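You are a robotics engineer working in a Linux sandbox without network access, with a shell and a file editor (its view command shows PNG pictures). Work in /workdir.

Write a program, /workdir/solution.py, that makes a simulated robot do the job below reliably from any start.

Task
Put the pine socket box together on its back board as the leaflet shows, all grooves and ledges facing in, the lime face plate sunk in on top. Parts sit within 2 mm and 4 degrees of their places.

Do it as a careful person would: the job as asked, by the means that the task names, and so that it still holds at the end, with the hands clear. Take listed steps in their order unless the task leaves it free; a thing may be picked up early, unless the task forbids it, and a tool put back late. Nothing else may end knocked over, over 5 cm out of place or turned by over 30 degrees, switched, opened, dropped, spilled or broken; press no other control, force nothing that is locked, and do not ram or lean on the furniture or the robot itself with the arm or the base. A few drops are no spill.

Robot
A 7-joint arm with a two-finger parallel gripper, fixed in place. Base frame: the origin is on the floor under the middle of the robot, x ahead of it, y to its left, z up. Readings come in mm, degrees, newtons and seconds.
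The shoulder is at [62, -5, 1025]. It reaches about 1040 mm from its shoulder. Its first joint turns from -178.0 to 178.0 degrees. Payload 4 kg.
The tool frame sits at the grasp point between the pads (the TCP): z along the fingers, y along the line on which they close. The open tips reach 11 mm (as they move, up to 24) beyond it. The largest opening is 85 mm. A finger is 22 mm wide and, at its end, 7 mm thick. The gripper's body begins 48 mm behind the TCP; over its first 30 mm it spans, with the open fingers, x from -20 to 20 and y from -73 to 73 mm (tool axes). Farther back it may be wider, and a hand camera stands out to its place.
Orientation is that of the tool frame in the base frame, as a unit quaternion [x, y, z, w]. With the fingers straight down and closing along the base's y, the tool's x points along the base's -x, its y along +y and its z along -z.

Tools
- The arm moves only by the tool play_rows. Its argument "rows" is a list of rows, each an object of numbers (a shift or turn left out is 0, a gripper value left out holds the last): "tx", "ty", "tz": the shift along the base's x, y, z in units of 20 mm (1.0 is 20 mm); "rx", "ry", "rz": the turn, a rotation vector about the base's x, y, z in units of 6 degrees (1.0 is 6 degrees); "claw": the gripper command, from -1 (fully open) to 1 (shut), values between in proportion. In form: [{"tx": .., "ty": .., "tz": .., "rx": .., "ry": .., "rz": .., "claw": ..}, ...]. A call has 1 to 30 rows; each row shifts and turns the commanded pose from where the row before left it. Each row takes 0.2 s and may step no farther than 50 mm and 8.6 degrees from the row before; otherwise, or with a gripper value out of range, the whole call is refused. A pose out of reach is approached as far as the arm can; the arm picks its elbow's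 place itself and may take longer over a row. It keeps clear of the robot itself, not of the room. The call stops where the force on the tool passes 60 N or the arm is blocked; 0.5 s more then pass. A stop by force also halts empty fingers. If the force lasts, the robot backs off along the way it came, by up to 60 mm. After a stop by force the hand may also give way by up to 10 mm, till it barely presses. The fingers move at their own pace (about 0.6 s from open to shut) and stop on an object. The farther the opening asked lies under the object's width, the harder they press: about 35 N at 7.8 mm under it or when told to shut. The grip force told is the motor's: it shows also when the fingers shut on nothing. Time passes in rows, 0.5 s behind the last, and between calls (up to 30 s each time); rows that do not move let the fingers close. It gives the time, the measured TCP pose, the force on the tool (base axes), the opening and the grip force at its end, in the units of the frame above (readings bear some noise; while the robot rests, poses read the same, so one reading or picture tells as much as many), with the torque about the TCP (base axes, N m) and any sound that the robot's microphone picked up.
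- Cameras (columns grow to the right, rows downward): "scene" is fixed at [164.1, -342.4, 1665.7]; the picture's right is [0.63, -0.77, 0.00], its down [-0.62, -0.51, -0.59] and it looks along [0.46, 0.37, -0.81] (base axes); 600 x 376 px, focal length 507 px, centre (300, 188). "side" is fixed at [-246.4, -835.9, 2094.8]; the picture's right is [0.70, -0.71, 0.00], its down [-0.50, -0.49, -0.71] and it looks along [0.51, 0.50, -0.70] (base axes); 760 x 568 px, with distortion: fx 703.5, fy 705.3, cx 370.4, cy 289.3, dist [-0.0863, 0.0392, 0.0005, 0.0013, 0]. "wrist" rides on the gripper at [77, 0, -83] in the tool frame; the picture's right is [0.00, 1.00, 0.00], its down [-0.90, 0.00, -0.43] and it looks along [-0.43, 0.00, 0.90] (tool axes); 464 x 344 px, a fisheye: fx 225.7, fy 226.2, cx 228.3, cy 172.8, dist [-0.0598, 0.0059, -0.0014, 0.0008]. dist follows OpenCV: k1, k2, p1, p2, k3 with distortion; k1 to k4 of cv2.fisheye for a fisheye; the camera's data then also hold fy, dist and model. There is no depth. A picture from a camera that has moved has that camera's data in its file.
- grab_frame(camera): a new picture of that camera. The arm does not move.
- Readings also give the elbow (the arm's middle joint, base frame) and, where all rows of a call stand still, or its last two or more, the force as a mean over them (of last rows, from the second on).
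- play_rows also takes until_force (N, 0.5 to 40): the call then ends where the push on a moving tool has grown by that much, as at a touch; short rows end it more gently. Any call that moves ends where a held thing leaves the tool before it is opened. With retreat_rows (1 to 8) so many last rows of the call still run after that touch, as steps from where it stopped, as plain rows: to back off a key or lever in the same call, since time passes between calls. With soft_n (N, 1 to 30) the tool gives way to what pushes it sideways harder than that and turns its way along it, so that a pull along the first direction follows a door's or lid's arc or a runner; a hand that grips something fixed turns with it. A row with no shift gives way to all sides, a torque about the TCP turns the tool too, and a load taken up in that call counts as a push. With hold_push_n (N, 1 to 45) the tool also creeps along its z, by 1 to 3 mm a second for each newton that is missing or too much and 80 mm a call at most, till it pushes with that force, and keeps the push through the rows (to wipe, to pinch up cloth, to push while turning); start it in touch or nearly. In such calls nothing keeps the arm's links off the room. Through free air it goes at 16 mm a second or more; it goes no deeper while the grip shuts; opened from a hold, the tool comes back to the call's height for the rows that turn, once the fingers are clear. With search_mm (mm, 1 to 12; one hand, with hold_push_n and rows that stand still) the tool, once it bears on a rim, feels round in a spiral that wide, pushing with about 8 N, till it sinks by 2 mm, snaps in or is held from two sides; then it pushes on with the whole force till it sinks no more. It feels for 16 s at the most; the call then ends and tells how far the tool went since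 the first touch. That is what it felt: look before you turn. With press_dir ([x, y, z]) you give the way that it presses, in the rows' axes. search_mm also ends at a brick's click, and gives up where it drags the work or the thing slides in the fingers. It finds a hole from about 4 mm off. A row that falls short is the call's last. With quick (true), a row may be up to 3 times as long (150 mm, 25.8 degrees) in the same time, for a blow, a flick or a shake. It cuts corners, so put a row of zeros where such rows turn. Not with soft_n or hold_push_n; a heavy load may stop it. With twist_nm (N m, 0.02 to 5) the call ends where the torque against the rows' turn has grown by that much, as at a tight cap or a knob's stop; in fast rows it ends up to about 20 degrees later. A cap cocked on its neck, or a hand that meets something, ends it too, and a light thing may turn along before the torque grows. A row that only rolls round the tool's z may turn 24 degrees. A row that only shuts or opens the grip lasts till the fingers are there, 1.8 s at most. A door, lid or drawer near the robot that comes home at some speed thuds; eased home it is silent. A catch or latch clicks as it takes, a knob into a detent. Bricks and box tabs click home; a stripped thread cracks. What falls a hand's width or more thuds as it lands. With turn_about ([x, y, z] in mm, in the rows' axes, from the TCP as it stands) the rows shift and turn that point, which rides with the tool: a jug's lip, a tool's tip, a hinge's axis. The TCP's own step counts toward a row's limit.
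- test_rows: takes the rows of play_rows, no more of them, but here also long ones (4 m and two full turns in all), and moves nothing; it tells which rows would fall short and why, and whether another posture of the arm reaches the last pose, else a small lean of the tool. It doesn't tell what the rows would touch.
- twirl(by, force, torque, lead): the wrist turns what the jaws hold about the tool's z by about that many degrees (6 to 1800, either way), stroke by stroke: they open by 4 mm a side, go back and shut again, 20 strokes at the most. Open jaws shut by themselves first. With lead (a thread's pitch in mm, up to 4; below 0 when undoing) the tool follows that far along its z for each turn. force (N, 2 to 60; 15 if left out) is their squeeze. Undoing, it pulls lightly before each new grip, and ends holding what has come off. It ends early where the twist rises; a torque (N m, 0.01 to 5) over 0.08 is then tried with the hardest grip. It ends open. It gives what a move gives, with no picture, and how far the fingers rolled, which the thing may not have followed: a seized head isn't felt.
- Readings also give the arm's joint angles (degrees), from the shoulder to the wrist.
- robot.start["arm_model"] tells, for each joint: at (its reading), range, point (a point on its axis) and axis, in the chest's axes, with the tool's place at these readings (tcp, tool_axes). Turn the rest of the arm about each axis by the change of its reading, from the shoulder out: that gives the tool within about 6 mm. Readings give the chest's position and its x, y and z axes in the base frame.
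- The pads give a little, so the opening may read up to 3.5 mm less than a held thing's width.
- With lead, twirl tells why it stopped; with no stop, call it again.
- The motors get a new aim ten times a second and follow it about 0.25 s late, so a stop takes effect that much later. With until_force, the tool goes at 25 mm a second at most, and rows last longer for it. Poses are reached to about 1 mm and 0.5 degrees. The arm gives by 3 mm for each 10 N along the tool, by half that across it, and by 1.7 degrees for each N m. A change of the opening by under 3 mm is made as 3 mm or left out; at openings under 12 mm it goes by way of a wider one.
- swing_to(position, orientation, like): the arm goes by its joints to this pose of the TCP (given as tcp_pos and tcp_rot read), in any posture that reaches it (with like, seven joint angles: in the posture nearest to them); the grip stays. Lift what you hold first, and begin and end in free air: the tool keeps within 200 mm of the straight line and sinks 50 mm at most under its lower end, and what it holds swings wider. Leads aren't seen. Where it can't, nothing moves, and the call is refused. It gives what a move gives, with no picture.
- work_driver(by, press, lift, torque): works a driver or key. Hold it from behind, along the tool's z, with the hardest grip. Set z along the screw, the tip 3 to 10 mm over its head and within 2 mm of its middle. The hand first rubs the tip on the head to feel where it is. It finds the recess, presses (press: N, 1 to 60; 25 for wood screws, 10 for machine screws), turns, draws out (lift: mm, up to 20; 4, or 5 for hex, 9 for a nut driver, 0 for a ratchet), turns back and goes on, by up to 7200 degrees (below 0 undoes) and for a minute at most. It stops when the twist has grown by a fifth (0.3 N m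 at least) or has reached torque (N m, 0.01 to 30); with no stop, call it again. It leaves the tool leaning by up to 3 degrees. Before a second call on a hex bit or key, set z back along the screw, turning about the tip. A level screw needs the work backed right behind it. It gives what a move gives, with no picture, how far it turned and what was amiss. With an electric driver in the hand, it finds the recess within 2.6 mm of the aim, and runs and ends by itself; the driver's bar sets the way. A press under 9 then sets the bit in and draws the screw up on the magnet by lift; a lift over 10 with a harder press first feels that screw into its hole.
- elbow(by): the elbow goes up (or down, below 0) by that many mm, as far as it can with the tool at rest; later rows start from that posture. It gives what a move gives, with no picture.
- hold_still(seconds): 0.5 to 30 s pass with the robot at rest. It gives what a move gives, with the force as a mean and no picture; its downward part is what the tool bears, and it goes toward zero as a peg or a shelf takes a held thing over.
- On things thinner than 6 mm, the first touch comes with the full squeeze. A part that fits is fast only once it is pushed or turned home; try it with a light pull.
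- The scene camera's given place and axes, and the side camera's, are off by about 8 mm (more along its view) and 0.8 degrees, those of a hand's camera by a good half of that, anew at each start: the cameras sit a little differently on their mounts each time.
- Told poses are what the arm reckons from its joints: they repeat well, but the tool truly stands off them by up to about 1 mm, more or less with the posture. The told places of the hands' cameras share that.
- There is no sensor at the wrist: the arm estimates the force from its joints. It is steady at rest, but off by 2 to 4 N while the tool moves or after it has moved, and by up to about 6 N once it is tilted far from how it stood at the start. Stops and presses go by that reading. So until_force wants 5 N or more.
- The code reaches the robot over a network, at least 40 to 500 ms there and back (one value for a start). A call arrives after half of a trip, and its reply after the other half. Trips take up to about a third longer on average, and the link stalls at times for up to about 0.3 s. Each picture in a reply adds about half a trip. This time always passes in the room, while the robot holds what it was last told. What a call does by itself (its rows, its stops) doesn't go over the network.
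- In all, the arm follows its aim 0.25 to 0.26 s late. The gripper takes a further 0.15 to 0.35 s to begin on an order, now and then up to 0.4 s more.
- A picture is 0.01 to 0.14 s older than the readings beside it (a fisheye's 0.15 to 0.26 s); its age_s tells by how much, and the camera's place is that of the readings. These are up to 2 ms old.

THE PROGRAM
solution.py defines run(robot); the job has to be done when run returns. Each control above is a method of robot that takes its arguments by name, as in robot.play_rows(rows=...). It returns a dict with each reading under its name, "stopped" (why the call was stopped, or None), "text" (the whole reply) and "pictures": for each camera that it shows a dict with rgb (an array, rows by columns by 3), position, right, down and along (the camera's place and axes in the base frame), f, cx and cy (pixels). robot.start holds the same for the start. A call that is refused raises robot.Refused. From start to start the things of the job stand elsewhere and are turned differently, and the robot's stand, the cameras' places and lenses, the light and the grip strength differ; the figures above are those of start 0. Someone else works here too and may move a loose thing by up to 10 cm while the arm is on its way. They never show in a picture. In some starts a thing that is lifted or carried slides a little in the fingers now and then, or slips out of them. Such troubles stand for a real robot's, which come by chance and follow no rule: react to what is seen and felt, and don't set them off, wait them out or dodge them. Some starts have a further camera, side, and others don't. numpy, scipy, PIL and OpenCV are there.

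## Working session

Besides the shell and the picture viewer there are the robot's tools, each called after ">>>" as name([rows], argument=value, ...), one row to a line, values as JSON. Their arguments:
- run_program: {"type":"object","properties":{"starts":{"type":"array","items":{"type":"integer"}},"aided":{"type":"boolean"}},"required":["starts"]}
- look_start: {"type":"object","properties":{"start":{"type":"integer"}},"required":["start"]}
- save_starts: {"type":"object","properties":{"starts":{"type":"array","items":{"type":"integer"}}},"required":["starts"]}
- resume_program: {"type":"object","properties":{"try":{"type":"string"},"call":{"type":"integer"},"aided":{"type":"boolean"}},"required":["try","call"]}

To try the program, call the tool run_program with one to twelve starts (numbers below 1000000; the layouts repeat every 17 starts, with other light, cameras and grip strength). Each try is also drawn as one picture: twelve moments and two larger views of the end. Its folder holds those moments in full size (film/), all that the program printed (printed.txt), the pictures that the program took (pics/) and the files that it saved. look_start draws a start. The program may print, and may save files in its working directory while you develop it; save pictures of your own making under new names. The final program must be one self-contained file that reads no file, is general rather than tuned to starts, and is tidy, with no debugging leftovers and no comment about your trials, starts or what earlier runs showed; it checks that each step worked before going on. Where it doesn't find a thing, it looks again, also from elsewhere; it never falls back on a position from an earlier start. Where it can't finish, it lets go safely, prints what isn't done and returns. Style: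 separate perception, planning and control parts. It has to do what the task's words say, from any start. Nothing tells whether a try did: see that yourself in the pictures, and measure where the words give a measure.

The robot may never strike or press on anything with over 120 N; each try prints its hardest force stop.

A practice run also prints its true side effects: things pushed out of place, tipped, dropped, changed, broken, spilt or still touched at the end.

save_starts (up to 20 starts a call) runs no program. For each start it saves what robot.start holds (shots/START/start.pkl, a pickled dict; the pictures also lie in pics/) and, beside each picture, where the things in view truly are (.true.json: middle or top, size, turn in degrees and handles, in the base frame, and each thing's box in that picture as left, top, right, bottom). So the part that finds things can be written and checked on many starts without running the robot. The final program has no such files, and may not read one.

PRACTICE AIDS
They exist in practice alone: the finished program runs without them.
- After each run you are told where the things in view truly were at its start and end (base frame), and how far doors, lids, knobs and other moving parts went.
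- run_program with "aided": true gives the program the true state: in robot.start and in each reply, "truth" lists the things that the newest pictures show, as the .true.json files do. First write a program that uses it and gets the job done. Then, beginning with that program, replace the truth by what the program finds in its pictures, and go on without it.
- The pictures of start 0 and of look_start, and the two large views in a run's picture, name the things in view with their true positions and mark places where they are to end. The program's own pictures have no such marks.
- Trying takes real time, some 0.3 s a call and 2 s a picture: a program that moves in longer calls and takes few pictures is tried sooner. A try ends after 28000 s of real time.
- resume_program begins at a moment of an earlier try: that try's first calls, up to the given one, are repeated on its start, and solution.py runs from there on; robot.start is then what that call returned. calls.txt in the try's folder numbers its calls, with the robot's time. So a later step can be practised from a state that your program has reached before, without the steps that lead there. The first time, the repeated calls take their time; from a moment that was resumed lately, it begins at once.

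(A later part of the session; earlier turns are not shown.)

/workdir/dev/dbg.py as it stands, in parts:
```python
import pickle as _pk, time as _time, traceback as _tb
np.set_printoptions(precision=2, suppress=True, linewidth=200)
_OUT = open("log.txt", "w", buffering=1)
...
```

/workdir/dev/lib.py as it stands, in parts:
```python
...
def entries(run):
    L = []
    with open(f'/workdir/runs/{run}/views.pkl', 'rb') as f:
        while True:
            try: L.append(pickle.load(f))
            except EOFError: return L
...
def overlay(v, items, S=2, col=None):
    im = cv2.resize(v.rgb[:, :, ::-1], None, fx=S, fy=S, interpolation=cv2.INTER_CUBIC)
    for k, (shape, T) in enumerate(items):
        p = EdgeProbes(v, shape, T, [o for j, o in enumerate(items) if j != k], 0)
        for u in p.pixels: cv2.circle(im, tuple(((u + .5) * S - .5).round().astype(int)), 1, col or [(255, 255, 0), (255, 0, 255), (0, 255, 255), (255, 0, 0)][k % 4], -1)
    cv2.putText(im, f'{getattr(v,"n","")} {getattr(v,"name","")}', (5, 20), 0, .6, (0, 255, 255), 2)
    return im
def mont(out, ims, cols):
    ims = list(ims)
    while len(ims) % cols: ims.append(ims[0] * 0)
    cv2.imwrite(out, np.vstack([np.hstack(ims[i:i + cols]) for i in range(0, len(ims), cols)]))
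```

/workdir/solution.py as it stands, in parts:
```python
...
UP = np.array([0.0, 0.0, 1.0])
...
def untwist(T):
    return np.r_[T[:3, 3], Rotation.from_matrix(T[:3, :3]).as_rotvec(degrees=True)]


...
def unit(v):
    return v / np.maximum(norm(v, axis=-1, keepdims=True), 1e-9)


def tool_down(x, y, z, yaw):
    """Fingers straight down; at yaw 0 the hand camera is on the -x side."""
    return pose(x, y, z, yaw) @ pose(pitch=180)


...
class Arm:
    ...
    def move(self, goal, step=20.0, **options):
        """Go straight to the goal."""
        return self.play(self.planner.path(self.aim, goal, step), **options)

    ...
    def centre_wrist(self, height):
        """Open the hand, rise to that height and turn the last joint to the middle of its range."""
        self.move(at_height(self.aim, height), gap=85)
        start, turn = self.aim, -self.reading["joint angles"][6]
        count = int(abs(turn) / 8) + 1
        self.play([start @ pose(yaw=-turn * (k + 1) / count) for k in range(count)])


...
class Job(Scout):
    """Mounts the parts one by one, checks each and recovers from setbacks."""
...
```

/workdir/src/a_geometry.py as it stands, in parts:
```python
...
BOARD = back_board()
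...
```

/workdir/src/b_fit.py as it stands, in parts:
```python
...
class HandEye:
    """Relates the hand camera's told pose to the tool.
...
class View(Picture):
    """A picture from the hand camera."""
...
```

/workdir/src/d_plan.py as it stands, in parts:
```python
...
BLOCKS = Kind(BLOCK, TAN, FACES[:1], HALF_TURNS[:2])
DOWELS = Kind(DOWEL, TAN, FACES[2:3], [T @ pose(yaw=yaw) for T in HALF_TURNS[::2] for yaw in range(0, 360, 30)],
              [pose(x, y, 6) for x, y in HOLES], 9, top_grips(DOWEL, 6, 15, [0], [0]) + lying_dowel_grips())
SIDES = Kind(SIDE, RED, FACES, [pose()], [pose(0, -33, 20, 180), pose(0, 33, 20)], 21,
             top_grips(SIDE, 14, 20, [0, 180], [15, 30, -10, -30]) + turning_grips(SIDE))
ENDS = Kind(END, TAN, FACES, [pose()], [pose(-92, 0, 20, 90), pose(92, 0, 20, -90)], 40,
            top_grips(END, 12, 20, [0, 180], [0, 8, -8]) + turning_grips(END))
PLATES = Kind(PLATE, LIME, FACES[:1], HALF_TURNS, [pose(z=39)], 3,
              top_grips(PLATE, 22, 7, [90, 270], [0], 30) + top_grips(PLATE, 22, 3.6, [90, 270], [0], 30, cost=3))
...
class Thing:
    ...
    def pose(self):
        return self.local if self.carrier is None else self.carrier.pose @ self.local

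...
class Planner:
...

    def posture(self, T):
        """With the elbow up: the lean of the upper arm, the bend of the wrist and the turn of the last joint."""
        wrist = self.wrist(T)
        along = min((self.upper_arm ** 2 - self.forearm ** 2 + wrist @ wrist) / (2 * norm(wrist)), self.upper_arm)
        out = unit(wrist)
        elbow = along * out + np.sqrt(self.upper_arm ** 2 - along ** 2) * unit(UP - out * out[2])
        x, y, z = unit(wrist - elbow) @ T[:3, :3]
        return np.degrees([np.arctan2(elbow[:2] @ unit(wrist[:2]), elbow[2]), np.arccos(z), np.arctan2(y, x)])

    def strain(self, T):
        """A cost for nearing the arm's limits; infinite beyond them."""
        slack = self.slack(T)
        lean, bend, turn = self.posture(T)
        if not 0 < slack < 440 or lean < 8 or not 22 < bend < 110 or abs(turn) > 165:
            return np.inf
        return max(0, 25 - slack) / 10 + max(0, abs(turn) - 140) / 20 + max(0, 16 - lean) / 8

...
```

>>> run_program(starts=[42,43,44,45,46,47,48,49], aided=true)

```text
start 42: the program ran to its end; ended at 782 s after 460 calls; force stops 0; side effects: none; picture: runs/015_start42/film.png
truly, at the start (base frame, mm): dowel middle [498.0, -33.0, 759.0], turned -86.0 degrees; dowel middle [501.0, -73.0, 759.0], turned -86.0 degrees; dowel middle [503.0, -113.0, 759.0], turned -86.0 degrees; dowel middle [506.0, -153.0, 759.0], turned -86.0 degrees; long side middle [623.0, -395.0, 760.0], turned -13.0 degrees; end piece middle [424.0, 16.0, 760.0], turned 29.0 degrees; long side middle [646.0, -298.0, 760.0], turned 6.0 degrees; end piece middle [539.0, 64.0, 760.0], turned -75.0 degrees; lime face plate middle [521.0, 287.0, 754.0], turned -97.0 degrees; dowel block middle [502.0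, -93.0, 746.0], turned -86.0 degrees; back board middle [620.0, -125.0, 749.0], turned -90.0 degrees; socket box leaflet middle [708.0, 233.0, 873.0], turned -90.0 degrees; plate rest middle [521.0, 287.0, 746.0], turned -97.0 degrees
truly, at the end (base frame, mm): long side middle [654.0, -123.0, 775.0], turned -90.0 degrees; end piece middle [620.0, -31.0, 775.0], turned 90.0 degrees; long side middle [587.0, -123.0, 775.0], turned 90.0 degrees; end piece middle [621.0, -216.0, 775.0], turned -90.0 degrees; lime face plate middle [621.0, -124.0, 794.0], turned -90.0 degrees; dowel block middle [502.0, -92.0, 746.0], turned -86.0 degrees; back board middle [621.0, -124.0, 749.0], turned -90.0 degrees; socket box leaflet middle [708.0, 233.0, 873.0], turned -90.0 degrees
truly, parts that move: brown carton right top flap turns from 90 (shut) to 0 (open) degrees: -0 at the start, -0 to -0 on the way, -0 at the end

start 43: the program ran to its end; ended at 910 s after 418 calls; force stops 0; side effects: none; picture: runs/015_start43/film.png
truly, at the start (base frame, mm): dowel middle [580.0, 83.0, 759.0], turned -76.0 degrees; dowel middle [590.0, 45.0, 759.0], turned -76.0 degrees; dowel middle [600.0, 6.0, 759.0], turned -76.0 degrees; dowel middle [610.0, -33.0, 759.0], turned -76.0 degrees; long side middle [703.0, -258.0, 760.0], turned 177.0 degrees; end piece middle [670.0, 95.0, 760.0], turned 32.0 degrees; long side middle [683.0, -352.0, 760.0], turned -26.0 degrees; end piece middle [598.0, 155.0, 760.0], turned 86.0 degrees; lime face plate middle [620.0, 301.0, 754.0], turned -111.0 degrees; dowel block middle [595.0, 25.0, 746.0], turned -76.0 degrees; plate rest middle [620.0, 301.0, 746.0], turned -111.0 degrees; back board middle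 [720.0, -75.0, 749.0], turned -90.0 degrees
truly, at the end (base frame, mm): dowel middle [754.0, -135.0, 761.0], turned 164.0 degrees; dowel middle [753.0, -15.0, 761.0], turned 105.0 degrees; dowel middle [687.0, -135.0, 761.0], turned 18.0 degrees; dowel middle [687.0, -15.0, 761.0], turned -153.0 degrees; long side middle [687.0, -75.0, 775.0], turned 90.0 degrees; end piece middle [721.0, -167.0, 775.0], turned -91.0 degrees; long side middle [754.0, -75.0, 775.0], turned -90.0 degrees; end piece middle [721.0, 17.0, 775.0], turned 90.0 degrees; lime face plate middle [720.0, -75.0, 794.0], turned -90.0 degrees; back board middle [720.0, -75.0, 749.0], turned -90.0 degrees; dowel block middle [595.0, 25.0, 746.0], turned -76.0 degrees; plate rest middle [620.0, 301.0, 746.0], turned -111.0 degrees; socket box leaflet middle [823.0, 284.0, 873.0], turned -86.0 degrees
truly, parts that move: brown carton right top flap turns from 90 (shut) to 0 (open) degrees: -0 at the start, -0 to -0 on the way, -0 at the end

start 44: the program ran to its end; ended at 4832 s after 2288 calls; force stops 0; side effects: none; picture: runs/015_start44/film.png
truly, at the start (base frame, mm): long side middle [868.0, 56.0, 760.0], turned -87.0 degrees; end piece middle [584.0, 257.0, 760.0], turned -109.0 degrees; long side middle [634.0, -153.0, 760.0], turned -50.0 degrees; end piece middle [668.0, 268.0, 760.0], turned -106.0 degrees; lime face plate middle [595.0, 393.0, 754.0], turned -93.0 degrees; dowel block middle [584.0, 63.0, 746.0], turned -114.0 degrees; back board middle [720.0, 75.0, 749.0], turned -90.0 degrees; plate rest middle [595.0, 393.0, 746.0], turned -93.0 degrees
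truly, at the end (base frame, mm): dowel middle [608.0, 118.0, 759.0], turned -114.0 degrees; dowel middle [537.0, -227.0, 755.0], turned 30.0 degrees; dowel middle [714.0, 162.0, 768.0], turned 140.0 degrees; long side middle [868.0, 56.0, 760.0], turned -87.0 degrees; end piece middle [584.0, 257.0, 760.0], turned -109.0 degrees; long side middle [634.0, -153.0, 760.0], turned -50.0 degrees; end piece middle [668.0, 268.0, 760.0], turned -106.0 degrees; lime face plate middle [595.0, 393.0, 754.0], turned -93.0 degrees; clip-in switch middle [555.0, -352.0, 750.0], turned -93.0 degrees; clip-in switch middle [460.0, -352.0, 750.0], turned -85.0 degrees; clip-in blank middle [650.0, -352.0, 748.0], turned -86.0 degrees; clip-in switch middle [555.0, -417.0, 750.0], turned -96.0 degrees; clip-in switch middle [460.0, -417.0, 750.0], turned -87.0 degrees; clip-in switch middle [650.0, -417.0, 750.0], turned -90.0 degrees; dowel block middle [583.0, 63.0, 746.0], turned -114.0 degrees; blue fuse middle [430.0, -555.0, 753.0], turned -82.0 degrees
Trying again: the dowel does not go in.
Trying again: the dowel does not go in.
Trying again: the dowel does not go in.
Trying again: the dowel does not go in.
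Trying again: the dowel does not go in.
Trying again: the dowel does not go in.
Trying again: the dowel does not go in.
Trying again: the dowel does not go in.
Trying again: the dowel does not go in.
Trying again: the dowel does not go in.
Trying again: the dowel does not go in.
Trying again: the dowel does not go in.
Trying again: the dowel does not go in.
Trying again: the dowel does not go in.
Trying again: the dowel does not go in.
Trying again: the dowel does not go in.
Trying again: the dowel does not go in.
Trying again: the dowel does not go in.
Trying again: the dowel does not go in.
Trying again: the dowel does not go in.
Trying again: the dowel does not go in.
Trying again: the dowel does not go in.
Trying again: the dowel does not go in.
Trying again: the dowel does not go in.
Trying again: the dowel does not go in.
Trying again: the dowel does not go in.
Trying again: the dowel does not go in.
Trying again: the dowel does not go in.
Not finished: there were too many setbacks. Not mounted: 2 x dowel, 2 x long side, 2 x end piece, 1 x face plate.

start 45: the program ran to its end; ended at 706 s after 404 calls; force stops 0; side effects: none; picture: runs/015_start45/film.png
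truly, at the start (base frame, mm): dowel middle [431.0, 13.0, 759.0], turned -76.0 degrees; dowel middle [440.0, -25.0, 759.0], turned -76.0 degrees; dowel middle [450.0, -64.0, 759.0], turned -76.0 degrees; dowel middle [460.0, -103.0, 759.0], turned -76.0 degrees; long side middle [482.0, -356.0, 760.0], turned 168.0 degrees; end piece middle [422.0, 155.0, 760.0], turned 15.0 degrees; long side middle [534.0, -261.0, 760.0], turned 156.0 degrees; end piece middle [380.0, 68.0, 760.0], turned -169.0 degrees; lime face plate middle [421.0, 328.0, 754.0], turned -102.0 degrees; clip-in switch middle [310.0, -502.0, 750.0], turned -85.0 degrees; clip-in switch middle [405.0, -502.0, 750.0], turned -93.0 degrees; clip-in switch middle [310.0, -567.0, 750.0], turned -87.0 degrees; clip-in blank middle [500.0, -502.0, 748.0], turned -86.0 degrees; clip-in switch middle [405.0, -567.0, 750.0], turned -96.0 degrees; dowel block middle [445.0, -45.0, 746.0], turned -76.0 degrees; clip-in switch middle [500.0, -567.0, 750.0], turned -90.0 degrees
truly, at the end (base frame, mm): dowel middle [604.0, -135.0, 761.0], turned 134.0 degrees; dowel middle [603.0, -15.0, 761.0], turned 76.0 degrees; dowel middle [537.0, -136.0, 761.0], turned 28.0 degrees; dowel middle [537.0, -16.0, 761.0], turned -151.0 degrees; long side middle [604.0, -76.0, 775.0], turned -90.0 degrees; end piece middle [572.0, -168.0, 775.0], turned -90.0 degrees; long side middle [537.0, -76.0, 775.0], turned 90.0 degrees; end piece middle [570.0, 16.0, 775.0], turned 90.0 degrees; lime face plate middle [571.0, -75.0, 794.0], turned -90.0 degrees; dowel block middle [445.0, -45.0, 746.0], turned -76.0 degrees; back board middle [570.0, -76.0, 749.0], turned -90.0 degrees; socket box leaflet middle [655.0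, 289.0, 873.0], turned -92.0 degrees
truly, parts that move: brown carton right top flap turns from 90 (shut) to 0 (open) degrees: -0 at the start, -0 to -0 on the way, -0 at the end

start 46: the program ran to its end; ended at 124 s after 54 calls; force stops 0; side effects: none; picture: runs/015_start46/film.png
truly, at the start (base frame, mm): long side middle [621.0, -290.0, 760.0], turned -176.0 degrees; end piece middle [552.0, -199.0, 760.0], turned 172.0 degrees; long side middle [641.0, -386.0, 760.0], turned -32.0 degrees; end piece middle [566.0, 98.0, 760.0], turned 130.0 degrees; lime face plate middle [564.0, 277.0, 754.0], turned -86.0 degrees; dowel block middle [510.0, -66.0, 746.0], turned -73.0 degrees; back board middle [670.0, -125.0, 749.0], turned -90.0 degrees
truly, at the end (base frame, mm): dowel middle [492.0, -8.0, 759.0], turned -73.0 degrees; dowel middle [504.0, -47.0, 759.0], turned -73.0 degrees; dowel middle [516.0, -85.0, 759.0], turned -73.0 degrees; dowel middle [528.0, -123.0, 759.0], turned -73.0 degrees; long side middle [621.0, -290.0, 760.0], turned -176.0 degrees; end piece middle [552.0, -199.0, 760.0], turned 172.0 degrees; long side middle [641.0, -386.0, 760.0], turned -32.0 degrees; end piece middle [566.0, 98.0, 760.0], turned 130.0 degrees; lime face plate middle [564.0, 277.0, 754.0], turned -86.0 degrees; plate rest middle [564.0, 277.0, 746.0], turned -86.0 degrees; socket box leaflet middle [753.0, 229.0, 873.0], turned -98.0 degrees; red tape gun middle [508.0, 552.0, 769.0], turned 5.0 degrees; dowel block middle [510.0, -66.0, 746.0], turned -73.0 degrees
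Not finished: the arm was stopped: out of reach. Not mounted: 4 x dowel, 2 x long side, 2 x end piece, 1 x face plate.

start 47: the program ran to its end; ended at 257 s after 114 calls; force stops 0; side effects: none; picture: runs/015_start47/film.png
truly, at the start (base frame, mm): long side middle [774.0, -290.0, 760.0], turned 174.0 degrees; end piece middle [630.0, 43.0, 760.0], turned 176.0 degrees; long side middle [629.0, -392.0, 760.0], turned -28.0 degrees; end piece middle [556.0, 80.0, 760.0], turned -85.0 degrees; lime face plate middle [602.0, 262.0, 754.0], turned -70.0 degrees; plate rest middle [602.0, 262.0, 746.0], turned -70.0 degrees
truly, at the end (base frame, mm): dowel middle [583.0, -28.0, 759.0], turned -107.0 degrees; dowel middle [571.0, -66.0, 759.0], turned -107.0 degrees; dowel middle [560.0, -104.0, 759.0], turned -107.0 degrees; dowel middle [648.0, -28.0, 743.0], turned 130.0 degrees; long side middle [774.0, -290.0, 760.0], turned 174.0 degrees; end piece middle [630.0, 43.0, 760.0], turned 176.0 degrees; long side middle [629.0, -392.0, 760.0], turned -28.0 degrees; end piece middle [556.0, 80.0, 760.0], turned -85.0 degrees; lime face plate middle [602.0, 262.0, 754.0], turned -70.0 degrees; back board middle [720.0, -75.0, 749.0], turned -90.0 degrees; dowel block middle [566.0, -85.0, 746.0], turned -107.0 degrees; plate rest middle [602.0, 262.0, 746.0], turned -70.0 degrees; socket box leaflet middle [818.0, 284.0, 873.0], turned -95.0 degrees
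truly, parts that move: brown carton right top flap turns from 90 (shut) to 0 (open) degrees: -0 at the start, -0 to -0 on the way, -0 at the end; brown carton right wall turns from 90 (shut) to 0 (open) degrees: 2 at the start, 2 to 2 on the way, 2 at the end; brown carton back top flap turns from 90 (shut) to 0 (open) degrees: 0 at the start, 0 to 0 on the way, 0 at the end; brown carton back wall turns from 90 (shut) to 0 (open) degrees: 178 at the start, 178 to 178 on the way, 178 at the end
Trying again: the dowel has left the fingers.
Not finished: the dowel can't be taken from where it is. Not mounted: 4 x dowel, 2 x long side, 2 x end piece, 1 x face plate.

start 48: the program ran to its end; ended at 520 s after 289 calls; force stops 0; side effects: none; picture: runs/015_start48/film.png
truly, at the start (base frame, mm): dowel middle [497.0, 49.0, 759.0], turned -100.0 degrees; dowel middle [490.0, 10.0, 759.0], turned -100.0 degrees; dowel middle [483.0, -29.0, 759.0], turned -100.0 degrees; dowel middle [476.0, -69.0, 759.0], turned -100.0 degrees; long side middle [532.0, -188.0, 760.0], turned -18.0 degrees; end piece middle [446.0, 351.0, 760.0], turned -139.0 degrees; long side middle [574.0, -298.0, 760.0], turned -27.0 degrees; end piece middle [450.0, 130.0, 760.0], turned -24.0 degrees; lime face plate middle [547.0, 332.0, 754.0], turned -73.0 degrees; clip-in switch middle [455.0, -402.0, 750.0], turned -93.0 degrees; clip-in blank middle [550.0, -402.0, 748.0], turned -86.0 degrees; clip-in switch middle [360.0, -402.0, 750.0], turned -85.0 degrees; clip-in switch middle [455.0, -467.0, 750.0], turned -96.0 degrees; dowel block middle [486.0, -10.0, 746.0], turned -100.0 degrees; clip-in switch middle [550.0, -467.0, 750.0], turned -90.0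 degrees; clip-in switch middle [360.0, -467.0, 750.0], turned -87.0 degrees
truly, at the end (base frame, mm): dowel middle [497.0, 50.0, 759.0], turned -100.0 degrees; dowel middle [488.0, 124.0, 743.0], turned 91.0 degrees; dowel middle [586.0, -36.0, 761.0], turned -150.0 degrees; dowel middle [587.0, 84.0, 761.0], turned -165.0 degrees; long side middle [532.0, -188.0, 760.0], turned -18.0 degrees; end piece middle [446.0, 351.0, 760.0], turned -139.0 degrees; long side middle [574.0, -298.0, 760.0], turned -27.0 degrees; end piece middle [450.0, 130.0, 760.0], turned -24.0 degrees; lime face plate middle [547.0, 332.0, 754.0], turned -73.0 degrees; dowel block middle [486.0, -10.0, 746.0], turned -100.0 degrees; back board middle [619.0, 24.0, 749.0], turned -90.0 degrees; plate rest middle [547.0, 332.0, 746.0], turned -73.0 degrees; socket box leaflet middle [731.0, 385.0, 873.0], turned -90.0 degrees
truly, parts that move: brown carton right top flap turns from 90 (shut) to 0 (open) degrees: -0 at the start, -0 to -0 on the way, -0 at the end; brown carton right wall turns from 90 (shut) to 0 (open) degrees: 2 at the start, 2 to 2 on the way, 2 at the end; brown carton back top flap turns from 90 (shut) to 0 (open) degrees: 0 at the start, 0 to 0 on the way, 0 at the end; brown carton back wall turns from 90 (shut) to 0 (open) degrees: 178 at the start, 178 to 178 on the way, 178 at the end
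Trying again: the arm was stopped: out of reach.
Trying again: the arm was stopped: out of reach.
Trying again: the arm was stopped: out of reach.
Trying again: the arm was stopped: out of reach.
Trying again: the arm was stopped: out of reach.
Trying again: the arm was stopped: out of reach.
Trying again: the arm was stopped: out of reach.
Trying again: the arm was stopped: out of reach.
Trying again: the arm was stopped: out of reach.
Trying again: the arm was stopped: out of reach.
Trying again: the arm was stopped: out of reach.
Trying again: the arm was stopped: out of reach.
Trying again: the arm was stopped: out of reach.
Trying again: the arm was stopped: out of reach.
Trying again: the arm was stopped: out of reach.
Trying again: the arm was stopped: out of reach.
Trying again: the arm was stopped: out of reach.
Trying again: the arm was stopped: out of reach.
Trying again: the arm was stopped: out of reach.
Trying again: the arm was stopped: out of reach.
Trying again: the arm was stopped: out of reach.
Trying again: the arm was stopped: out of reach.
solution.py:1805: UserWarning: Gimbal lock detected. Setting third angle to zero since it is not possible to uniquely determine all angles.
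  if r: log(f'    find {kind.name} z{rest[2,3]:.0f} v{views[-1].n}x{len(views)}', ' '.join(f'{s:.2f}@{P4(T)[[0,1,3]].round(1)}' for s, T in r[:3]))
solution.py:1792: UserWarning: Gimbal lock detected. Setting third angle to zero since it is not possible to uniquely determine all angles.
  b = before(self, *a, **k) if before else None
Trying again: the arm was stopped: out of reach.
Trying again: the arm was stopped: out of reach.
Trying again: the arm was stopped: out of reach.
Trying again: the arm was stopped: out of reach.
Trying again: the arm was stopped: out of reach.
Trying again: the arm was stopped: out of reach.
Not finished: there were too many setbacks. Not mounted: 2 x dowel, 2 x long side, 2 x end piece, 1 x face plate.

start 49: the program ran to its end; ended at 956 s after 427 calls; force stops 0; side effects: none; picture: runs/015_start49/film.png
truly, at the start (base frame, mm): dowel middle [481.0, -125.0, 759.0], turned -74.0 degrees; dowel middle [492.0, -164.0, 759.0], turned -74.0 degrees; dowel middle [503.0, -202.0, 759.0], turned -74.0 degrees; dowel middle [514.0, -241.0, 759.0], turned -74.0 degrees; long side middle [669.0, -329.0, 760.0], turned -5.0 degrees; end piece middle [502.0, 79.0, 760.0], turned -8.0 degrees; long side middle [517.0, -409.0, 760.0], turned -20.0 degrees; end piece middle [463.0, 170.0, 760.0], turned -59.0 degrees; lime face plate middle [545.0, 270.0, 754.0], turned -92.0 degrees; clip-in switch middle [360.0, -552.0, 750.0], turned -85.0 degrees; clip-in switch middle [360.0, -617.0, 750.0], turned -87.0 degrees; clip-in switch middle [455.0, -552.0, 750.0], turned -93.0 degrees; clip-in switch middle [455.0, -617.0, 750.0], turned -96.0 degrees; dowel block middle [497.0, -183.0, 746.0], turned -74.0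 degrees
truly, at the end (base frame, mm): dowel middle [653.0, -185.0, 761.0], turned 175.0 degrees; dowel middle [653.0, -65.0, 761.0], turned 74.0 degrees; dowel middle [586.0, -185.0, 761.0], turned 75.0 degrees; dowel middle [586.0, -65.0, 761.0], turned -165.0 degrees; long side middle [587.0, -125.0, 775.0], turned 90.0 degrees; end piece middle [620.0, -32.0, 775.0], turned 90.0 degrees; long side middle [653.0, -125.0, 775.0], turned -90.0 degrees; end piece middle [620.0, -217.0, 775.0], turned -90.0 degrees; lime face plate middle [620.0, -124.0, 794.0], turned 90.0 degrees; dowel block middle [497.0, -183.0, 746.0], turned -74.0 degrees; back board middle [619.0, -125.0, 749.0], turned -90.0 degrees; socket box leaflet middle [710.0, 231.0, 873.0], turned -94.0 degrees
truly, parts that move: brown carton right top flap turns from 90 (shut) to 0 (open) degrees: -0 at the start, -0 to -0 on the way, -0 at the end
```

```bash
cd /workdir && sed -i 's/^np.set_printoptions(precision=2/import warnings; warnings.filterwarnings("ignore", message="Gimbal")\n&/' dev/dbg.py dev/lib.py; python3 dev/sum.py 015 6 | cut -c1-260; grep -h FELT runs/015*/log.txt | tr '\n' ' '; for s in 46 48; do grep -m1 -B3 -A1 '!!' runs/015_start$s/log.txt | cut -c1-420; done
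```

```text
015_start42 END calls 460 views 93 t=782 real 565 d1 d1 d1 d1 l1 l9 e1 e1 f1
      spot long side True moved [-11.57  -0.34   0.58   0.43] | true-mine [-1.29 -0.83  0.22] ya
      [end] SEEK end piece #313 v60
      [end] SEEK end piece #335 v67
015_start43 END calls 418 views 93 t=910 real 615 d1 d1 d1 d1 l1 l1 e1 e1 f1
      [dowel] hold v32 [-0.09 -0.09  0.53 -0.19  1.96  0.  ] 0.47/19 [ 4.11  0.23 -0.9   0.05  9.11 -0.  ] 0.84/15 | true-mine [-0.17 -0.29  3.29] yaw 43.8 tilt 0
      [long] SEEK long side #196 v44
      [end] SEEK end piece #288 v65
015_start44 END calls 2288 views 394 t=4832 real 2424 d1 d2 d5 d5 d5 d5 d5 d5 d5 d5 d5 d5 d5 d5 d5 d5 d5 d5 d5 d5 d5 d5 d5 d5 d5 d5 d5 d5 d5 d5
      [dowel] hold v27 [ 0.05  0.1   0.86 -0.14  1.33  0.  ] 0.69/22 [ 5.85 -0.23 -6.01  0.38  8.8  -0.03] 0.75/24 | true-mine [1.09 1.34 2.73] yaw 164.5 tilt 9
      [dowel] hold v36 [ 0.1   0.1  -0.12 -0.17  0.67  0.  ] 0.81/27 [ 2.23  0.08 -3.04 -0.22  2.46  0.  ] 0.85/30 | true-mine [-0.25 -1.5   2.8 ] yaw 0.7 tilt 1
      [dowel] hold v38 [ 0.11  0.15 -0.04 -0.04  0.4  -0.  ] 0.77/28 [ 3.92 -0.07 -5.13  0.32  3.68 -0.01] 0.86/30 | true-mine [-0.61 -1.26  2.8 ] yaw 2.1 tilt 1
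      [dowel] hold v39 [ 0.26 -0.1   0.06  0.44  1.08 -0.  ] 0.87/26 [ 2.4  -0.08 -2.89  0.41  2.77 -0.01] 0.89/29 | true-mine [-0.88 -1.9   2.6 ] yaw 5.0 tilt 1
      [dowel] !! Setback #196 v41 t=407 the dowel does not go in
      [dowel] RECOVER #196 held dowel gap 6.0 [ 65.74 -35.31  21.07 -29.98  -0.07  -0.07]
015_start45 END calls 404 views 88 t=706 real 533 d1 d1 d1 d1 l1 l1 e1 e1 f1
      [end] SEEK end piece #279 v62
015_start46 END calls 54 views 15 t=124 real 122 
      [] #53 t=123 9 {} p=[584.2 293.3 923.9] F=[ 2.5 -0.2  0.4] gap=85.2  ['out of reach, approached as far as the arm can: row 7 (row 7: joint 1 at its end (1 is at the shoulder); short by 26.0 mm and 0.0 degrees)']
      [] !! Setback #53 v15 t=123 the arm was stopped: out of reach
      [] RECOVER #53 held None gap 85.2 None
015_start47 END calls 114 views 32 t=257 real 315 d0 d0
      [dowel] #102 t=235 15 {} p=[687.3 -14.  820.1] F=[-0.6  1.   0.4] gap=0.0 stopped in row 15: the held thing left the tool; the commanded pose is now the measured one
      [dowel] !! Setback #102 v29 t=235 the dowel has left the fingers
      [dowel] RECOVER #102 held dowel gap 0.0 [60.15 33.17 40.6  30.02  0.09  0.21]
      [dowel] SEEK dowel #103 v29
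      [dowel] !! Stuck #113 v32 t=251 the dowel can't be taken from where it is
      [dowel] RECOVER #113 held None gap 84.7 None
015_start48 END calls 289 views 52 t=520 real 425 d1 d1 d1 d1 d0
      [dowel] #87 t=213 15 {} p=[558.4  46.3 843.3] F=[ 0.3 -0.3  0. ] gap=6.1  ['out of reach, approached as far as the arm can: row 11 (row 11: joint 7 at its end (1 is at the shoulder); short by 14.0 mm and 4.0 degrees)']
      [dowel] !! Setback #87 v24 t=213 the arm was stopped: out of reach
      [dowel] RECOVER #87 held dowel gap 6.1 [21.33 61.53 64.8  43.   -0.13 -0.18]
      [dowel] SETDOWN [460.5  246.5  754.81 133.08  -0.09  -0.21]
      [dowel] #89 t=217 18 {} p=[549.2  60.7 878.1] F=[ 0.  -1.7  0.5] gap=6.1  ['out of reach, approached as far as the arm can: row 3 (row 3: joint 6, 7 at its end (1 is at the shoulder); short by 18.0 mm and 0.0 degrees)']
      [dowel] !! Setback #89 v24 t=217 the arm was stopped: out of reach
015_start49 END calls 427 views 93 t=955 real 633 d1 d1 d1 d1 l1 l2 e1 e1 f1
      [dowel] hold v25 [ 0.02 -0.17  0.28 -0.21  1.97  0.  ] 0.72/23 [ 2.2  -0.28 -2.88 -0.04  3.45  0.  ] 0.76/25 | true-mine [0.43 2.75 2.18] yaw 179.6 tilt 0
      [dowel] hold v26 [ 0.02 -0.32  0.34 -0.18  1.7   0.  ] 0.68/26 [-2.88  0.35  0.33  0.33 12.3  -0.03] 0.83/31 | true-mine [0.53 2.65 1.58] yaw 179.6 tilt 0
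      [long] SEEK long side #192 v42
      [long] SEEK long side #214 v49
      [face] hold v88 [-0.04 -0.41  1.14 -1.99 -0.2  -0.07] 0.79/227 [-0.03 -0.39  1.18 -1.99 -0.23 -0.06] 0.79/227 | true-mine [-1.53  0.04 -0.24] yaw -180.0 tilt 0
      [face] hold v89 [-0.21 -0.01 -0.72  2.31  0.13  0.13] 0.83/233 [-0.21  0.   -0.72  2.36  0.13  0.13] 0.83/233 | true-mine [ 0.79  0.03 -0.04] yaw 179.9 tilt 2
  FELT 755.00 seen 754.58   FELT 754.40 seen 753.99   FELT 754.30 seen 753.76   FELT 754.70 seen 754.59   FELT 753.80 seen 754.05   FELT 754.60 seen 753.91   FELT 754.80 seen 754.29   FELT 755.00 seen 755.27     #38 t=85 17 {'until_force': 6} p=[ 670.  -126.   778.1] F=[ 1.5 -0.8  2.6] gap=0.0 stopped in row 12: the force on the tool changed by as much as was asked; the commanded pose now lies on the r 
  FELT 753.80 seen 754.05
    #53 t=123 9 {} p=[584.2 293.3 923.9] F=[ 2.5 -0.2  0.4] gap=85.2  ['out of reach, approached as far as the arm can: row 7 (row 7: joint 1 at its end (1 is at the shoulder); short by 26.0 mm and 0.0 degrees)']
!! Setback #53 v15 t=123 the arm was stopped: out of reach
  RECOVER #53 held None gap 85.2 None
  home_in err [ 0.01  0.11 -0.32] [-0.08  0.23 -0.64]
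  hold v23 [ 0.6   0.37 -0.16 -0.11 -2.48 -0.  ] 0.63/27 [-0.85 -0.14  5.61  0.25  5.41 -0.01] 0.75/25 | true-mine [ 0.58 -0.48  1.25] yaw 89.9 tilt 0
    #87 t=213 15 {} p=[558.4  46.3 843.3] F=[ 0.3 -0.3  0. ] gap=6.1  ['out of reach, approached as far as the arm can: row 11 (row 11: joint 7 at its end (1 is at the shoulder); short by 14.0 mm and 4.0 degrees)']
!! Setback #87 v24 t=213 the arm was stopped: out of reach
  RECOVER #87 held dowel gap 6.1 [21.33 61.53 64.8  43.   -0.13 -0.18]
```

```bash
cd /workdir && for s in 42 43 44 45 47 48 49; do echo $s; grep MOUNT runs/015_start$s/log.txt | head -9 | awk -F'q=' '{print $2}' | sed -n '1p;2p;5p;7p;9p' | tr '\n' ' '; echo; done; head -c 600 runs/015_start46/calls.txt; ls runs/015_start46 | head -30 | tr '\n' ' '
```

```text
42
[ 30.  36. -22.  86.  36.  51. -67.] [-13.  42. -10.  85.   8.  54. -60.] [-37.  62. -51.  59.  44.  76. 113.] [-37.  36. -28. 104.  27.  25.  -7.] [-12.  37. -12.  98.  10.  46. -64.] 
43
[ 38.  48.  -6.  59.  21.  59. -50.] [ -0.  53.   3.  60.  -2.  67. -57.] [-17.  72. -34.  24.  33.  89. 124.] [-29.  40. -31.  98.  35.  30. -20.] [-33.  55. -36.  69.  32.  66.  55.] 
44
[ 39.  62. -24.  32.  29.  70. -22.] [ 11.  55.  -4.  55.   3.  69. -74.] [ -11.   41.   25.   84.  -19.   59. -125.] [  -9.   41.   28.   85.  -21.   59. -124.] [  -8.   41.   29.   85.  -22.   59. -122.] 
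45
[ 37.  37. -25.  86.  39.  55. -77.] [-10.  36. -12.  96.  10.  49. -66.] [-40.  56. -54.  77.  46.  69. 103.] [-44.  19. -38. 121.  19.  25.  -6.] [ -7.  32. -12. 108.  10.  41. -70.] 
47
[ 38.  57.  29.  36. -24.  91. -21.] [ 16.  56.  43.  59. -36.  77. -39.] 
48
[ -76.   26.  -53.  133.  176.    5. -144.] [  78.   62.   93.  110.  110.  -84. -138.] [ 32.  56.  68.  90. 126. -71. -75.] 
49
[ 20.  40. -42.  86.  50.  59. -77.] [-26.  46. -33.  84.  28.  58. -74.] [-40.  67. -66.  60.  58.  82. 108.] [-43.  48. -46.  92.  39.  57. -15.] [-23.  40. -28.  98.  23.  49. -75.] 
1 1.0 s play_rows
2 5.2 s play_rows
3 10.3 s play_rows
4 11.9 s hold_still
5 12.0 s grab_frame
6 14.4 s play_rows
7 16.1 s hold_still
8 16.2 s grab_frame
9 18.1 s play_rows
10 19.7 s hold_still
11 19.9 s grab_frame
12 22.3 s play_rows
13 23.9 s hold_still
14 24.0 s grab_frame
15 25.8 s play_rows
16 27.4 s hold_still
17 27.5 s grab_frame
18 48.0 s play_rows
19 49.6 s hold_still
20 49.8 s grab_frame
21 52.4 s play_rows
22 54.0 s hold_still
23 54.2 s grab_frame
24 59.1 s play_rows
25 60.7 s hold_still
26 60.9 s grab_frame
27 63.7 s play_rows
28 65.3 s hold_still
29 65.4 s grab_frame
30 69.0 s placalls.txt film film.png log.txt pics printed.txt solution.py v000_survey.jpg v001_survey.jpg v002_survey.jpg v003_survey.jpg v004_survey.jpg v005_survey.jpg v006_survey.jpg v007_survey.jpg v008_survey.jpg v009_survey.jpg v010_survey.jpg v011_survey.jpg v012_survey.jpg v013_survey.jpg v014_survey.jpg views.pkl 
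```

```bash
cd /workdir && python3 - <<'EOF'
p='/workdir/src/d_plan.py'; s=open(p).read()
old=s[s.index("    def posture(self, T):"):s.index("    def strain(self, T):")]
new='''    def elbow(self, T):
        """Where the elbow is, from the shoulder, when it stands as high as it can."""
        wrist = self.wrist(T)
        along = min((self.upper_arm ** 2 - self.forearm ** 2 + wrist @ wrist) / (2 * norm(wrist)), self.upper_arm)
        out = unit(wrist)
        return along * out + np.sqrt(self.upper_arm ** 2 - along ** 2) * unit(UP - out * out[2])

    def posture(self, T):
        """With the elbow up: the lean of the upper arm, the bend of the wrist and the turn of the last joint."""
        wrist, elbow = self.wrist(T), self.elbow(T)
        x, y, z = unit(wrist - elbow) @ T[:3, :3]
        return np.degrees([np.arctan2(elbow[:2] @ unit(wrist[:2]), elbow[2]), np.arccos(z), np.arctan2(y, x)])

'''
s=s.replace(old,new); open(p,'w').write(s)
EOF
cat > dev/e10.py <<'EOF'

def run(robot):
    job=Job(robot); arm=job.arm; P=job.planner
    def st(tag):
        r=arm.reading; e=np.array(r['elbow'])-P.shoulder-P.elbow(arm.pose)
        print(tag, 't%.0f'%r['time_s'], np.round(r['joint angles']).astype(int).tolist(), 'off',e.round().tolist(), 'pred',P.posture(arm.pose).round().tolist())
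    def up():
        a=arm.pose; arm.reading=robot.elbow(by=100); st('   up'); print('      moved',untwist(inv(a)@arm.pose).round(1).tolist(), arm.reading['stopped'], [l for l in arm.reading['text'].split('\n') if 'elbow' in l and len(l)>40])
    st('start'); arm.centre_wrist(1060); st('centre'); up()
    for b in (44,0,-44):
        arm.move(pose(*P.base,0,b)@tool_down(520,0,1060,180)@pose(pitch=15),step=40); st('arc')
    up()
    for yaw in (90,270,90):
        arm.move(tool_down(560,0,900,yaw)); st('yaw'); up()
EOF
cat src/*.py dev/e10.py > solution.py
```

```text
(no output)
```

>>> run_program(starts=[48])

```text
start 48: the program ran to its end; ended at 38 s after 13 calls; force stops 0; side effects: none; picture: runs/016_start48/film.png
truly, at the start (base frame, mm): dowel middle [497.0, 49.0, 759.0], turned -100.0 degrees; dowel middle [490.0, 10.0, 759.0], turned -100.0 degrees; dowel middle [483.0, -29.0, 759.0], turned -100.0 degrees; dowel middle [476.0, -69.0, 759.0], turned -100.0 degrees; long side middle [532.0, -188.0, 760.0], turned -18.0 degrees; end piece middle [446.0, 351.0, 760.0], turned -139.0 degrees; long side middle [574.0, -298.0, 760.0], turned -27.0 degrees; end piece middle [450.0, 130.0, 760.0], turned -24.0 degrees; lime face plate middle [547.0, 332.0, 754.0], turned -73.0 degrees; clip-in switch middle [455.0, -402.0, 750.0], turned -93.0 degrees; clip-in blank middle [550.0, -402.0, 748.0], turned -86.0 degrees; clip-in switch middle [360.0, -402.0, 750.0], turned -85.0 degrees; clip-in switch middle [455.0, -467.0, 750.0], turned -96.0 degrees; dowel block middle [486.0, -10.0, 746.0], turned -100.0 degrees; clip-in switch middle [550.0, -467.0, 750.0], turned -90.0 degrees; clip-in switch middle [360.0, -467.0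, 750.0], turned -87.0 degrees
truly, at the end (base frame, mm): dowel middle [497.0, 49.0, 759.0], turned -100.0 degrees; dowel middle [490.0, 10.0, 759.0], turned -100.0 degrees; dowel middle [483.0, -29.0, 759.0], turned -100.0 degrees; dowel middle [476.0, -69.0, 759.0], turned -100.0 degrees; long side middle [532.0, -188.0, 760.0], turned -18.0 degrees; end piece middle [446.0, 351.0, 760.0], turned -139.0 degrees; long side middle [574.0, -298.0, 760.0], turned -27.0 degrees; end piece middle [450.0, 130.0, 760.0], turned -24.0 degrees; lime face plate middle [547.0, 332.0, 754.0], turned -73.0 degrees; back board middle [620.0, 25.0, 749.0], turned -90.0 degrees; dowel block middle [486.0, -10.0, 746.0], turned -100.0 degrees; plate rest middle [547.0, 332.0, 746.0], turned -73.0 degrees; socket box leaflet middle [731.0, 385.0, 873.0], turned -90.0 degrees; clip-in blank middle [550.0, -402.0, 748.0], turned -86.0 degrees; clip-in switch middle [455.0, -402.0, 750.0], turned -93.0 degrees
start t0 [-10, 29, 30, 83, -15, 72, -138] off [32.0, 51.0, -7.0] pred [27.0, 70.0, -151.0]
centre t6 [-28, 25, 3, 72, -1, 83, -10] off [0.0, -1.0, -0.0] pred [25.0, 83.0, -11.0]
   up t6 [-28, 25, 3, 72, -1, 83, -10] off [-0.0, -1.0, -0.0] pred [25.0, 83.0, -11.0]
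      moved [-0.1, -0.2, 0.2, -0.1, -0.1, -0.1] None []
arc t10 [22, 21, -32, 83, 14, 64, -11] off [46.0, -41.0, -6.0] pred [18.0, 63.0, 0.0]
arc t14 [-10, 19, -13, 83, 5, 63, -4] off [0.0, -28.0, -1.0] pred [18.0, 63.0, 1.0]
arc t16 [-42, 18, 4, 84, -2, 63, 2] off [0.0, 1.0, 0.0] pred [18.0, 63.0, 0.0]
   up t17 [-41, 18, 4, 84, -2, 63, 2] off [0.0, 1.0, -0.0] pred [18.0, 63.0, 0.0]
      moved [-0.3, -0.9, -0.4, -0.2, 0.1, -0.1] None []
yaw t23 [3, 33, 6, 88, -3, 58, -87] off [-0.0, 8.0, 0.0] pred [34.0, 58.0, -90.0]
   up t24 [3, 33, 6, 88, -3, 58, -87] off [-1.0, 9.0, 0.0] pred [34.0, 58.0, -90.0]
      moved [-0.2, 0.1, 0.2, 0.0, 0.0, -0.1] None []
yaw t29 [-24, 40, -40, 87, 28, 63, 68] off [9.0, -114.0, -26.0] pred [33.0, 58.0, 90.0]
   up t31 [-7, 34, -10, 88, 7, 58, 84] off [1.0, -33.0, -2.0] pred [33.0, 58.0, 90.0]
      moved [0.2, -0.1, 0.3, 0.1, 0.1, 0.2] None []
yaw t36 [22, 37, 36, 89, -23, 62, -70] off [5.0, 88.0, -15.0] pred [34.0, 58.0, -90.0]
   up t38 [5, 34, 9, 88, -6, 58, -85] off [0.0, 16.0, -1.0] pred [34.0, 58.0, -90.0]
      moved [0.8, 0.0, 0.3, -0.0, 0.0, 0.0] None []
```

```bash
cd /workdir && sed -n '1,200p' runs/015_start44/log.txt | grep -v "find \|home_in" | sed -n '2,62p' | cut -c1-215 | sed 's/stopped in row [0-9]*: the force on the tool changed.*/TOUCH/; s/until_force/uf/'
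```

```text
    #39 t=79 17 {'uf': 6} p=[719.6  76.1 778.6] F=[-0.1 -0.3  2.1] gap=0.0 TOUCH
  FELT 754.30 seen 753.76
survey [719.8   75.66 754.3   90.15  -0.05  -0.  ] [ 1.64  0.07  3.85 -0.12  0.38 -0.14] [('dowel block', array([583.,  63.,  66.])), ('face plate', array([594., 394.,  87.])), ('long side', array([ 634., -152.,  13
MOUNT dowel #56 t=116 q=[ 39.  62. -24.  32.  29.  70. -22.]
  spot dowel block True moved [ 0.48 -0.33 -0.31  0.02] | true-mine [ 0.8  -0.59  1.43] yaw -179.8 tilt 0
  spot dowel block True moved [-0.05  0.21 -0.14 -0.04] | true-mine [ 1.01 -0.63  1.56] yaw -179.8 tilt 0
  pick #62 cost 0.1 final True at [ 558.39    8.9   781.72 -144.2     0.      0.  ]
    #64 t=162 5 {'uf': 8} p=[558.8   8.8 785.4] F=[-0.5  0.1  1.4] gap=24.4  
  hold v18 [ 0.78  0.16  0.24 -0.33 -0.98 -0.  ] 0.76/27 [ 2.24  0.14 -1.72 -0.31  0.02 -0.  ] 0.77/28 | true-mine [ 0.04 -0.28  1.56] yaw 30.5 tilt 0
  hold v19 [ 0.9   0.17  0.16 -0.38 -1.25 -0.  ] 0.77/27 [ 3.1   0.12 -2.78 -0.35  0.16  0.  ] 0.78/29 | true-mine [ 0.12 -0.57  2.26] yaw 30.7 tilt 0
  box [ 0.23 -0.22 -0.   -0.04] 0.94/154
  hold v20 [-0.03  0.28  0.46 -0.23  1.16  0.  ] 0.69/28 [ 1.59  0.19 -0.75 -0.28 -0.9  -0.  ] 0.76/28 | true-mine [ 0.63 -0.77  1.96] yaw 30.3 tilt 0
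  box [-0.13  0.04  0.    0.02] 0.91/144
    #82 t=185 14 {'uf': 6} p=[686.8 135.9 782.8] F=[-2.1 -0.3  2. ] gap=6.0 TOUCH
  lower -1.4 [-0.38 -0.05 -1.4   0.13 -0.07  0.08]
  release [59.69 32.77  4.6  30.13 -0.07  0.08] [-2.1 -0.3  2. ]
  seated True v21 [ 0.67 -0.   -0.49 -0.02  0.14  0.01] 0.82/44 0.82/42 | true-mine [ 0.15 -0.68  0.66] yaw 60.9 tilt 0
MOUNT dowel #88 t=191 q=[ 11.  55.  -4.  55.   3.  69. -74.]
  spot dowel block True moved [ 0.29 -0.03 -0.23  0.19] | true-mine [ 0.86 -0.88  1.79] yaw -180.0 tilt 0
  spot dowel block True moved [-0.11  0.01 -0.15 -0.08] | true-mine [ 0.92 -0.78  1.94] yaw -179.9 tilt 0
  pick #94 cost 0.1 final True at [574.91  45.52 781.34  95.91   0.    -0.01]
    #96 t=203 5 {'uf': 8} p=[574.9  45.2 785.3] F=[-0.6 -0.9  0.9] gap=24.0  
  hold v24 [ 0.74  0.07  0.22  0.17 -0.81  0.  ] 0.78/28 [ 7.51  0.13 -8.29 -0.54  6.01  0.03] 0.85/33 | true-mine [ 0.02 -0.95  1.84] yaw 150.1 tilt 0
  hold v25 [ 0.64  0.22  0.38 -0.33 -0.7  -0.  ] 0.75/27 [ 5.97 -0.23 -6.27  0.5   4.45 -0.02] 0.80/26 | true-mine [ 0.03 -0.21  1.84] yaw 150.0 tilt 0
  box [-0.03 -0.21  0.   -0.15] 0.94/188
  hold v26 [ 0.74  0.24  0.34 -0.44 -1.03 -0.  ] 0.72/28 [ 6.07 -0.38 -6.3   0.32  4.02 -0.01] 0.77/25 | true-mine [-0.12 -0.22  1.75] yaw 150.0 tilt 1
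  box [-0.14  0.05  0.    0.  ] 0.93/180
    #114 t=227 14 {'uf': 6} p=[687.5  15.6 790.5] F=[-0.9  0.4  0.5] gap=6.0 TOUCH
  lower 6.4 [-0.07  0.42  6.39  0.02  0.12  0.22]
    #115 t=244 2 {'hold_push_n': 10, 'search_mm': 4, 'press_dir': [0, 0, -1]} p=[684.8  12.  781.7] F=[9.2 9.1 4.6] gap=6.0  ['the tool went since the first touch: [-2.2, -3.5, -0.8]']
  hold v27 [ 0.05  0.1   0.86 -0.14  1.33  0.  ] 0.69/22 [ 5.85 -0.23 -6.01  0.38  8.8  -0.03] 0.75/24 | true-mine [1.09 1.34 2.73] yaw 164.5 tilt 9
  box [ 0.  0. -0. -0.] 0.42/182
  hold v28 [ 0.    0.06  0.76 -0.16  2.05  0.  ] 0.75/22 [ 5.49 -0.04 -6.45 -0.07  7.78  0.01] 0.72/22 | true-mine [1.2  2.12 2.44] yaw 165.0 tilt 10
  box [ 0.  0. -0. -0.] 0.42/180
    #126 t=258 14 {'uf': 6} p=[687.4  15.8 784.4] F=[0.2 0.5 1.8] gap=5.6 TOUCH
  lower 0.3 [-0.2   0.03  0.29  0.02  0.15 -0.29]
  release [-59.84  32.88   6.29 150.02   0.15  -0.29] [0.2 0.5 1.8]
  seated True v29 [ 1.49 -0.34 -0.73 -0.7   0.77  0.  ] 0.81/44 0.79/42 | true-mine [1.88 3.39 2.73] yaw -43.0 tilt 4
MOUNT dowel #132 t=265 q=[-11.  57. -31.  58.  26.  71.  44.]
  spot dowel block True moved [-1.51 -0.31 -0.23 -0.12] | true-mine [0.25 0.72 2.17] yaw -179.8 tilt 0
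  spot dowel block True moved [-0.48  0.12  0.17  0.03] | true-mine [0.56 1.12 2.  ] yaw -179.8 tilt 0
  pick #138 cost 1.4 final True at [ 590.63   80.13  781.29 -114.19   -0.      0.01]
    #140 t=279 5 {'uf': 8} p=[591.4  79.9 785.5] F=[-0.9  1.7  3.7] gap=24.0  
  hold v32 [ 0.25 -0.16  0.25  0.33  1.39 -0.  ] 0.73/27 [ 4.05 -0.21 -5.21  0.27  3.65 -0.01] 0.79/28 | true-mine [0.76 1.4  2.5 ] yaw 0.1 tilt 0
  hold v33 [ 0.14  0.2  -0.54 -0.13 -0.66 -0.  ] 0.74/28 [ 3.21  0.02 -4.7   0.09  2.11 -0.  ] 0.81/31 | true-mine [-0.49 -1.27  2.5 ] yaw -0.4 tilt 0
  box [ 0.  0. -0. -0.] 0.48/189
  hold v34 [ 0.13  0.14 -0.48 -0.15 -0.57 -0.  ] 0.82/28 [ 2.56  0.02 -3.68  0.06  1.69 -0.  ] 0.85/31 | true-mine [ 0.11 -2.17  1.7 ] yaw 0.1 tilt 0
  box [ 0.  0. -0. -0.] 0.46/181
    #158 t=303 15 {'uf': 6} p=[753.4 135.6 799.6] F=[-2.2  1.1  1.9] gap=6.0 TOUCH
  lower 14.6 [-0.05 -0.21 14.57 -0.08  0.18 -0.05]
    #159 t=320 2 {'hold_push_n': 10, 'search_mm': 4, 'press_dir': [0, 0, -1]} p=[754.  135.5 799.2] F=[-2.  -3.9  9.1] gap=6.0  ['the tool went since the first touch: [0.5, 0.2, -0.4]']
  hold v35 [ 0.17  0.08 -0.17 -0.22  0.54  0.  ] 0.83/27 [ 0.85  0.09 -1.1  -0.16  0.97  0.  ] 0.84/28 | true-mine [-0.36 -1.5   2.5 ] yaw 0.7 tilt 1
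  box [ 0.  0. -0. -0.] 0.47/183
  hold v36 [ 0.1   0.1  -0.12 -0.17  0.67  0.  ] 0.81/27 [ 2.23  0.08 -3.04 -0.22  2.46  0.  ] 0.85/30 | true-mine [-0.25 -1.5   2.8 ] yaw 0.7 tilt 1
  box [ 0.  0. -0. -0.] 0.46/181
    #170 t=332 15 {'uf': 6} p=[753.6 135.9 799.4] F=[-0.4 -0.8  2.8] gap=6.0 TOUCH
  lower 14.4 [ 0.4  -0.17 14.37 -0.13 -0.03  0.09]
    #171 t=349 2 {'hold_push_n': 10, 'search_mm': 7, 'press_dir': [0, 0, -1]} p=[754.9 142.5 799. ] F=[-4.6  0.   9.9] gap=6.0  ['the tool went since the first touch: [1.4, 6.7, -0.2]']
  hold v37 [ 0.15  0.21 -0.08 -0.24  0.58  0.  ] 0.81/28 [ 0.87  0.18 -1.06 -0.24  1.04  0.  ] 0.82/29 | true-mine [-0.51 -1.63  2.3 ] yaw 2.1 tilt 1
  box [ 0.  0. -0. -0.] 0.38/187
  hold v38 [ 0.11  0.15 -0.04 -0.04  0.4  -0.  ] 0.77/28 [ 3.92 -0.07 -5.13  0.32  3.68 -0.01] 0.86/30 | true-mine [-0.61 -1.26  2.8 ] yaw 2.1 tilt 1
```

```bash
cd /workdir/dev && cat > show.py <<'EOF'
from lib import *
import sys
# show.py run n1 n2 ... : overlays of the believed state
E=entries(sys.argv[1]); ims=[]; S=float(sys.argv[2])
K={k.name:k for k in (BLOCKS,DOWELS,SIDES,ENDS,PLATES)}
for n in map(int,sys.argv[3:]):
    e=E[n]; h=HandEye(); h.offset,h.mount,h.correction=e['he']; v=View(e['pic'],h,e['gap']); v.n=n; v.name=e['name']
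    items=([(BOARD,e['board'])] if e['board'] is not None else [])+[(K[t[0]].shape,t[1]) for t in e['things']]
    ims.append(overlay(v,items,S))
mont('../tmp/a.png',ims,min(len(ims),3 if S<1.5 else 2))
EOF
python3 show.py 015_start44 1.5 26 27 29 34; python3 - <<'EOF'
from lib import *
E=entries('015_start44')
for n in (26,27,29,34): print([t for t in E[n]['truth'] if t['name']=='back board'])
EOF
```

```text
[{'name': 'back board', 'centre': [720.0, 75.0, 749.0], 'size': [220.0, 80.0, 12.0], 'yaw': -90.0, 'tilt': 0, 'foot_top_z': [743.0, 755.0]}]
[{'name': 'back board', 'centre': [713.0, 71.0, 769.0], 'size': [220.0, 80.0, 12.0], 'yaw': -88.0, 'tilt': 6, 'foot_top_z': [753.0, 785.0]}]
[{'name': 'back board', 'centre': [721.0, 80.0, 755.0], 'size': [220.0, 80.0, 12.0], 'yaw': -88.0, 'tilt': 4, 'foot_top_z': [743.0, 767.0]}]
[{'name': 'back board', 'centre': [721.0, 80.0, 755.0], 'size': [220.0, 80.0, 12.0], 'yaw': -88.0, 'tilt': 4, 'foot_top_z': [743.0, 767.0]}]
```

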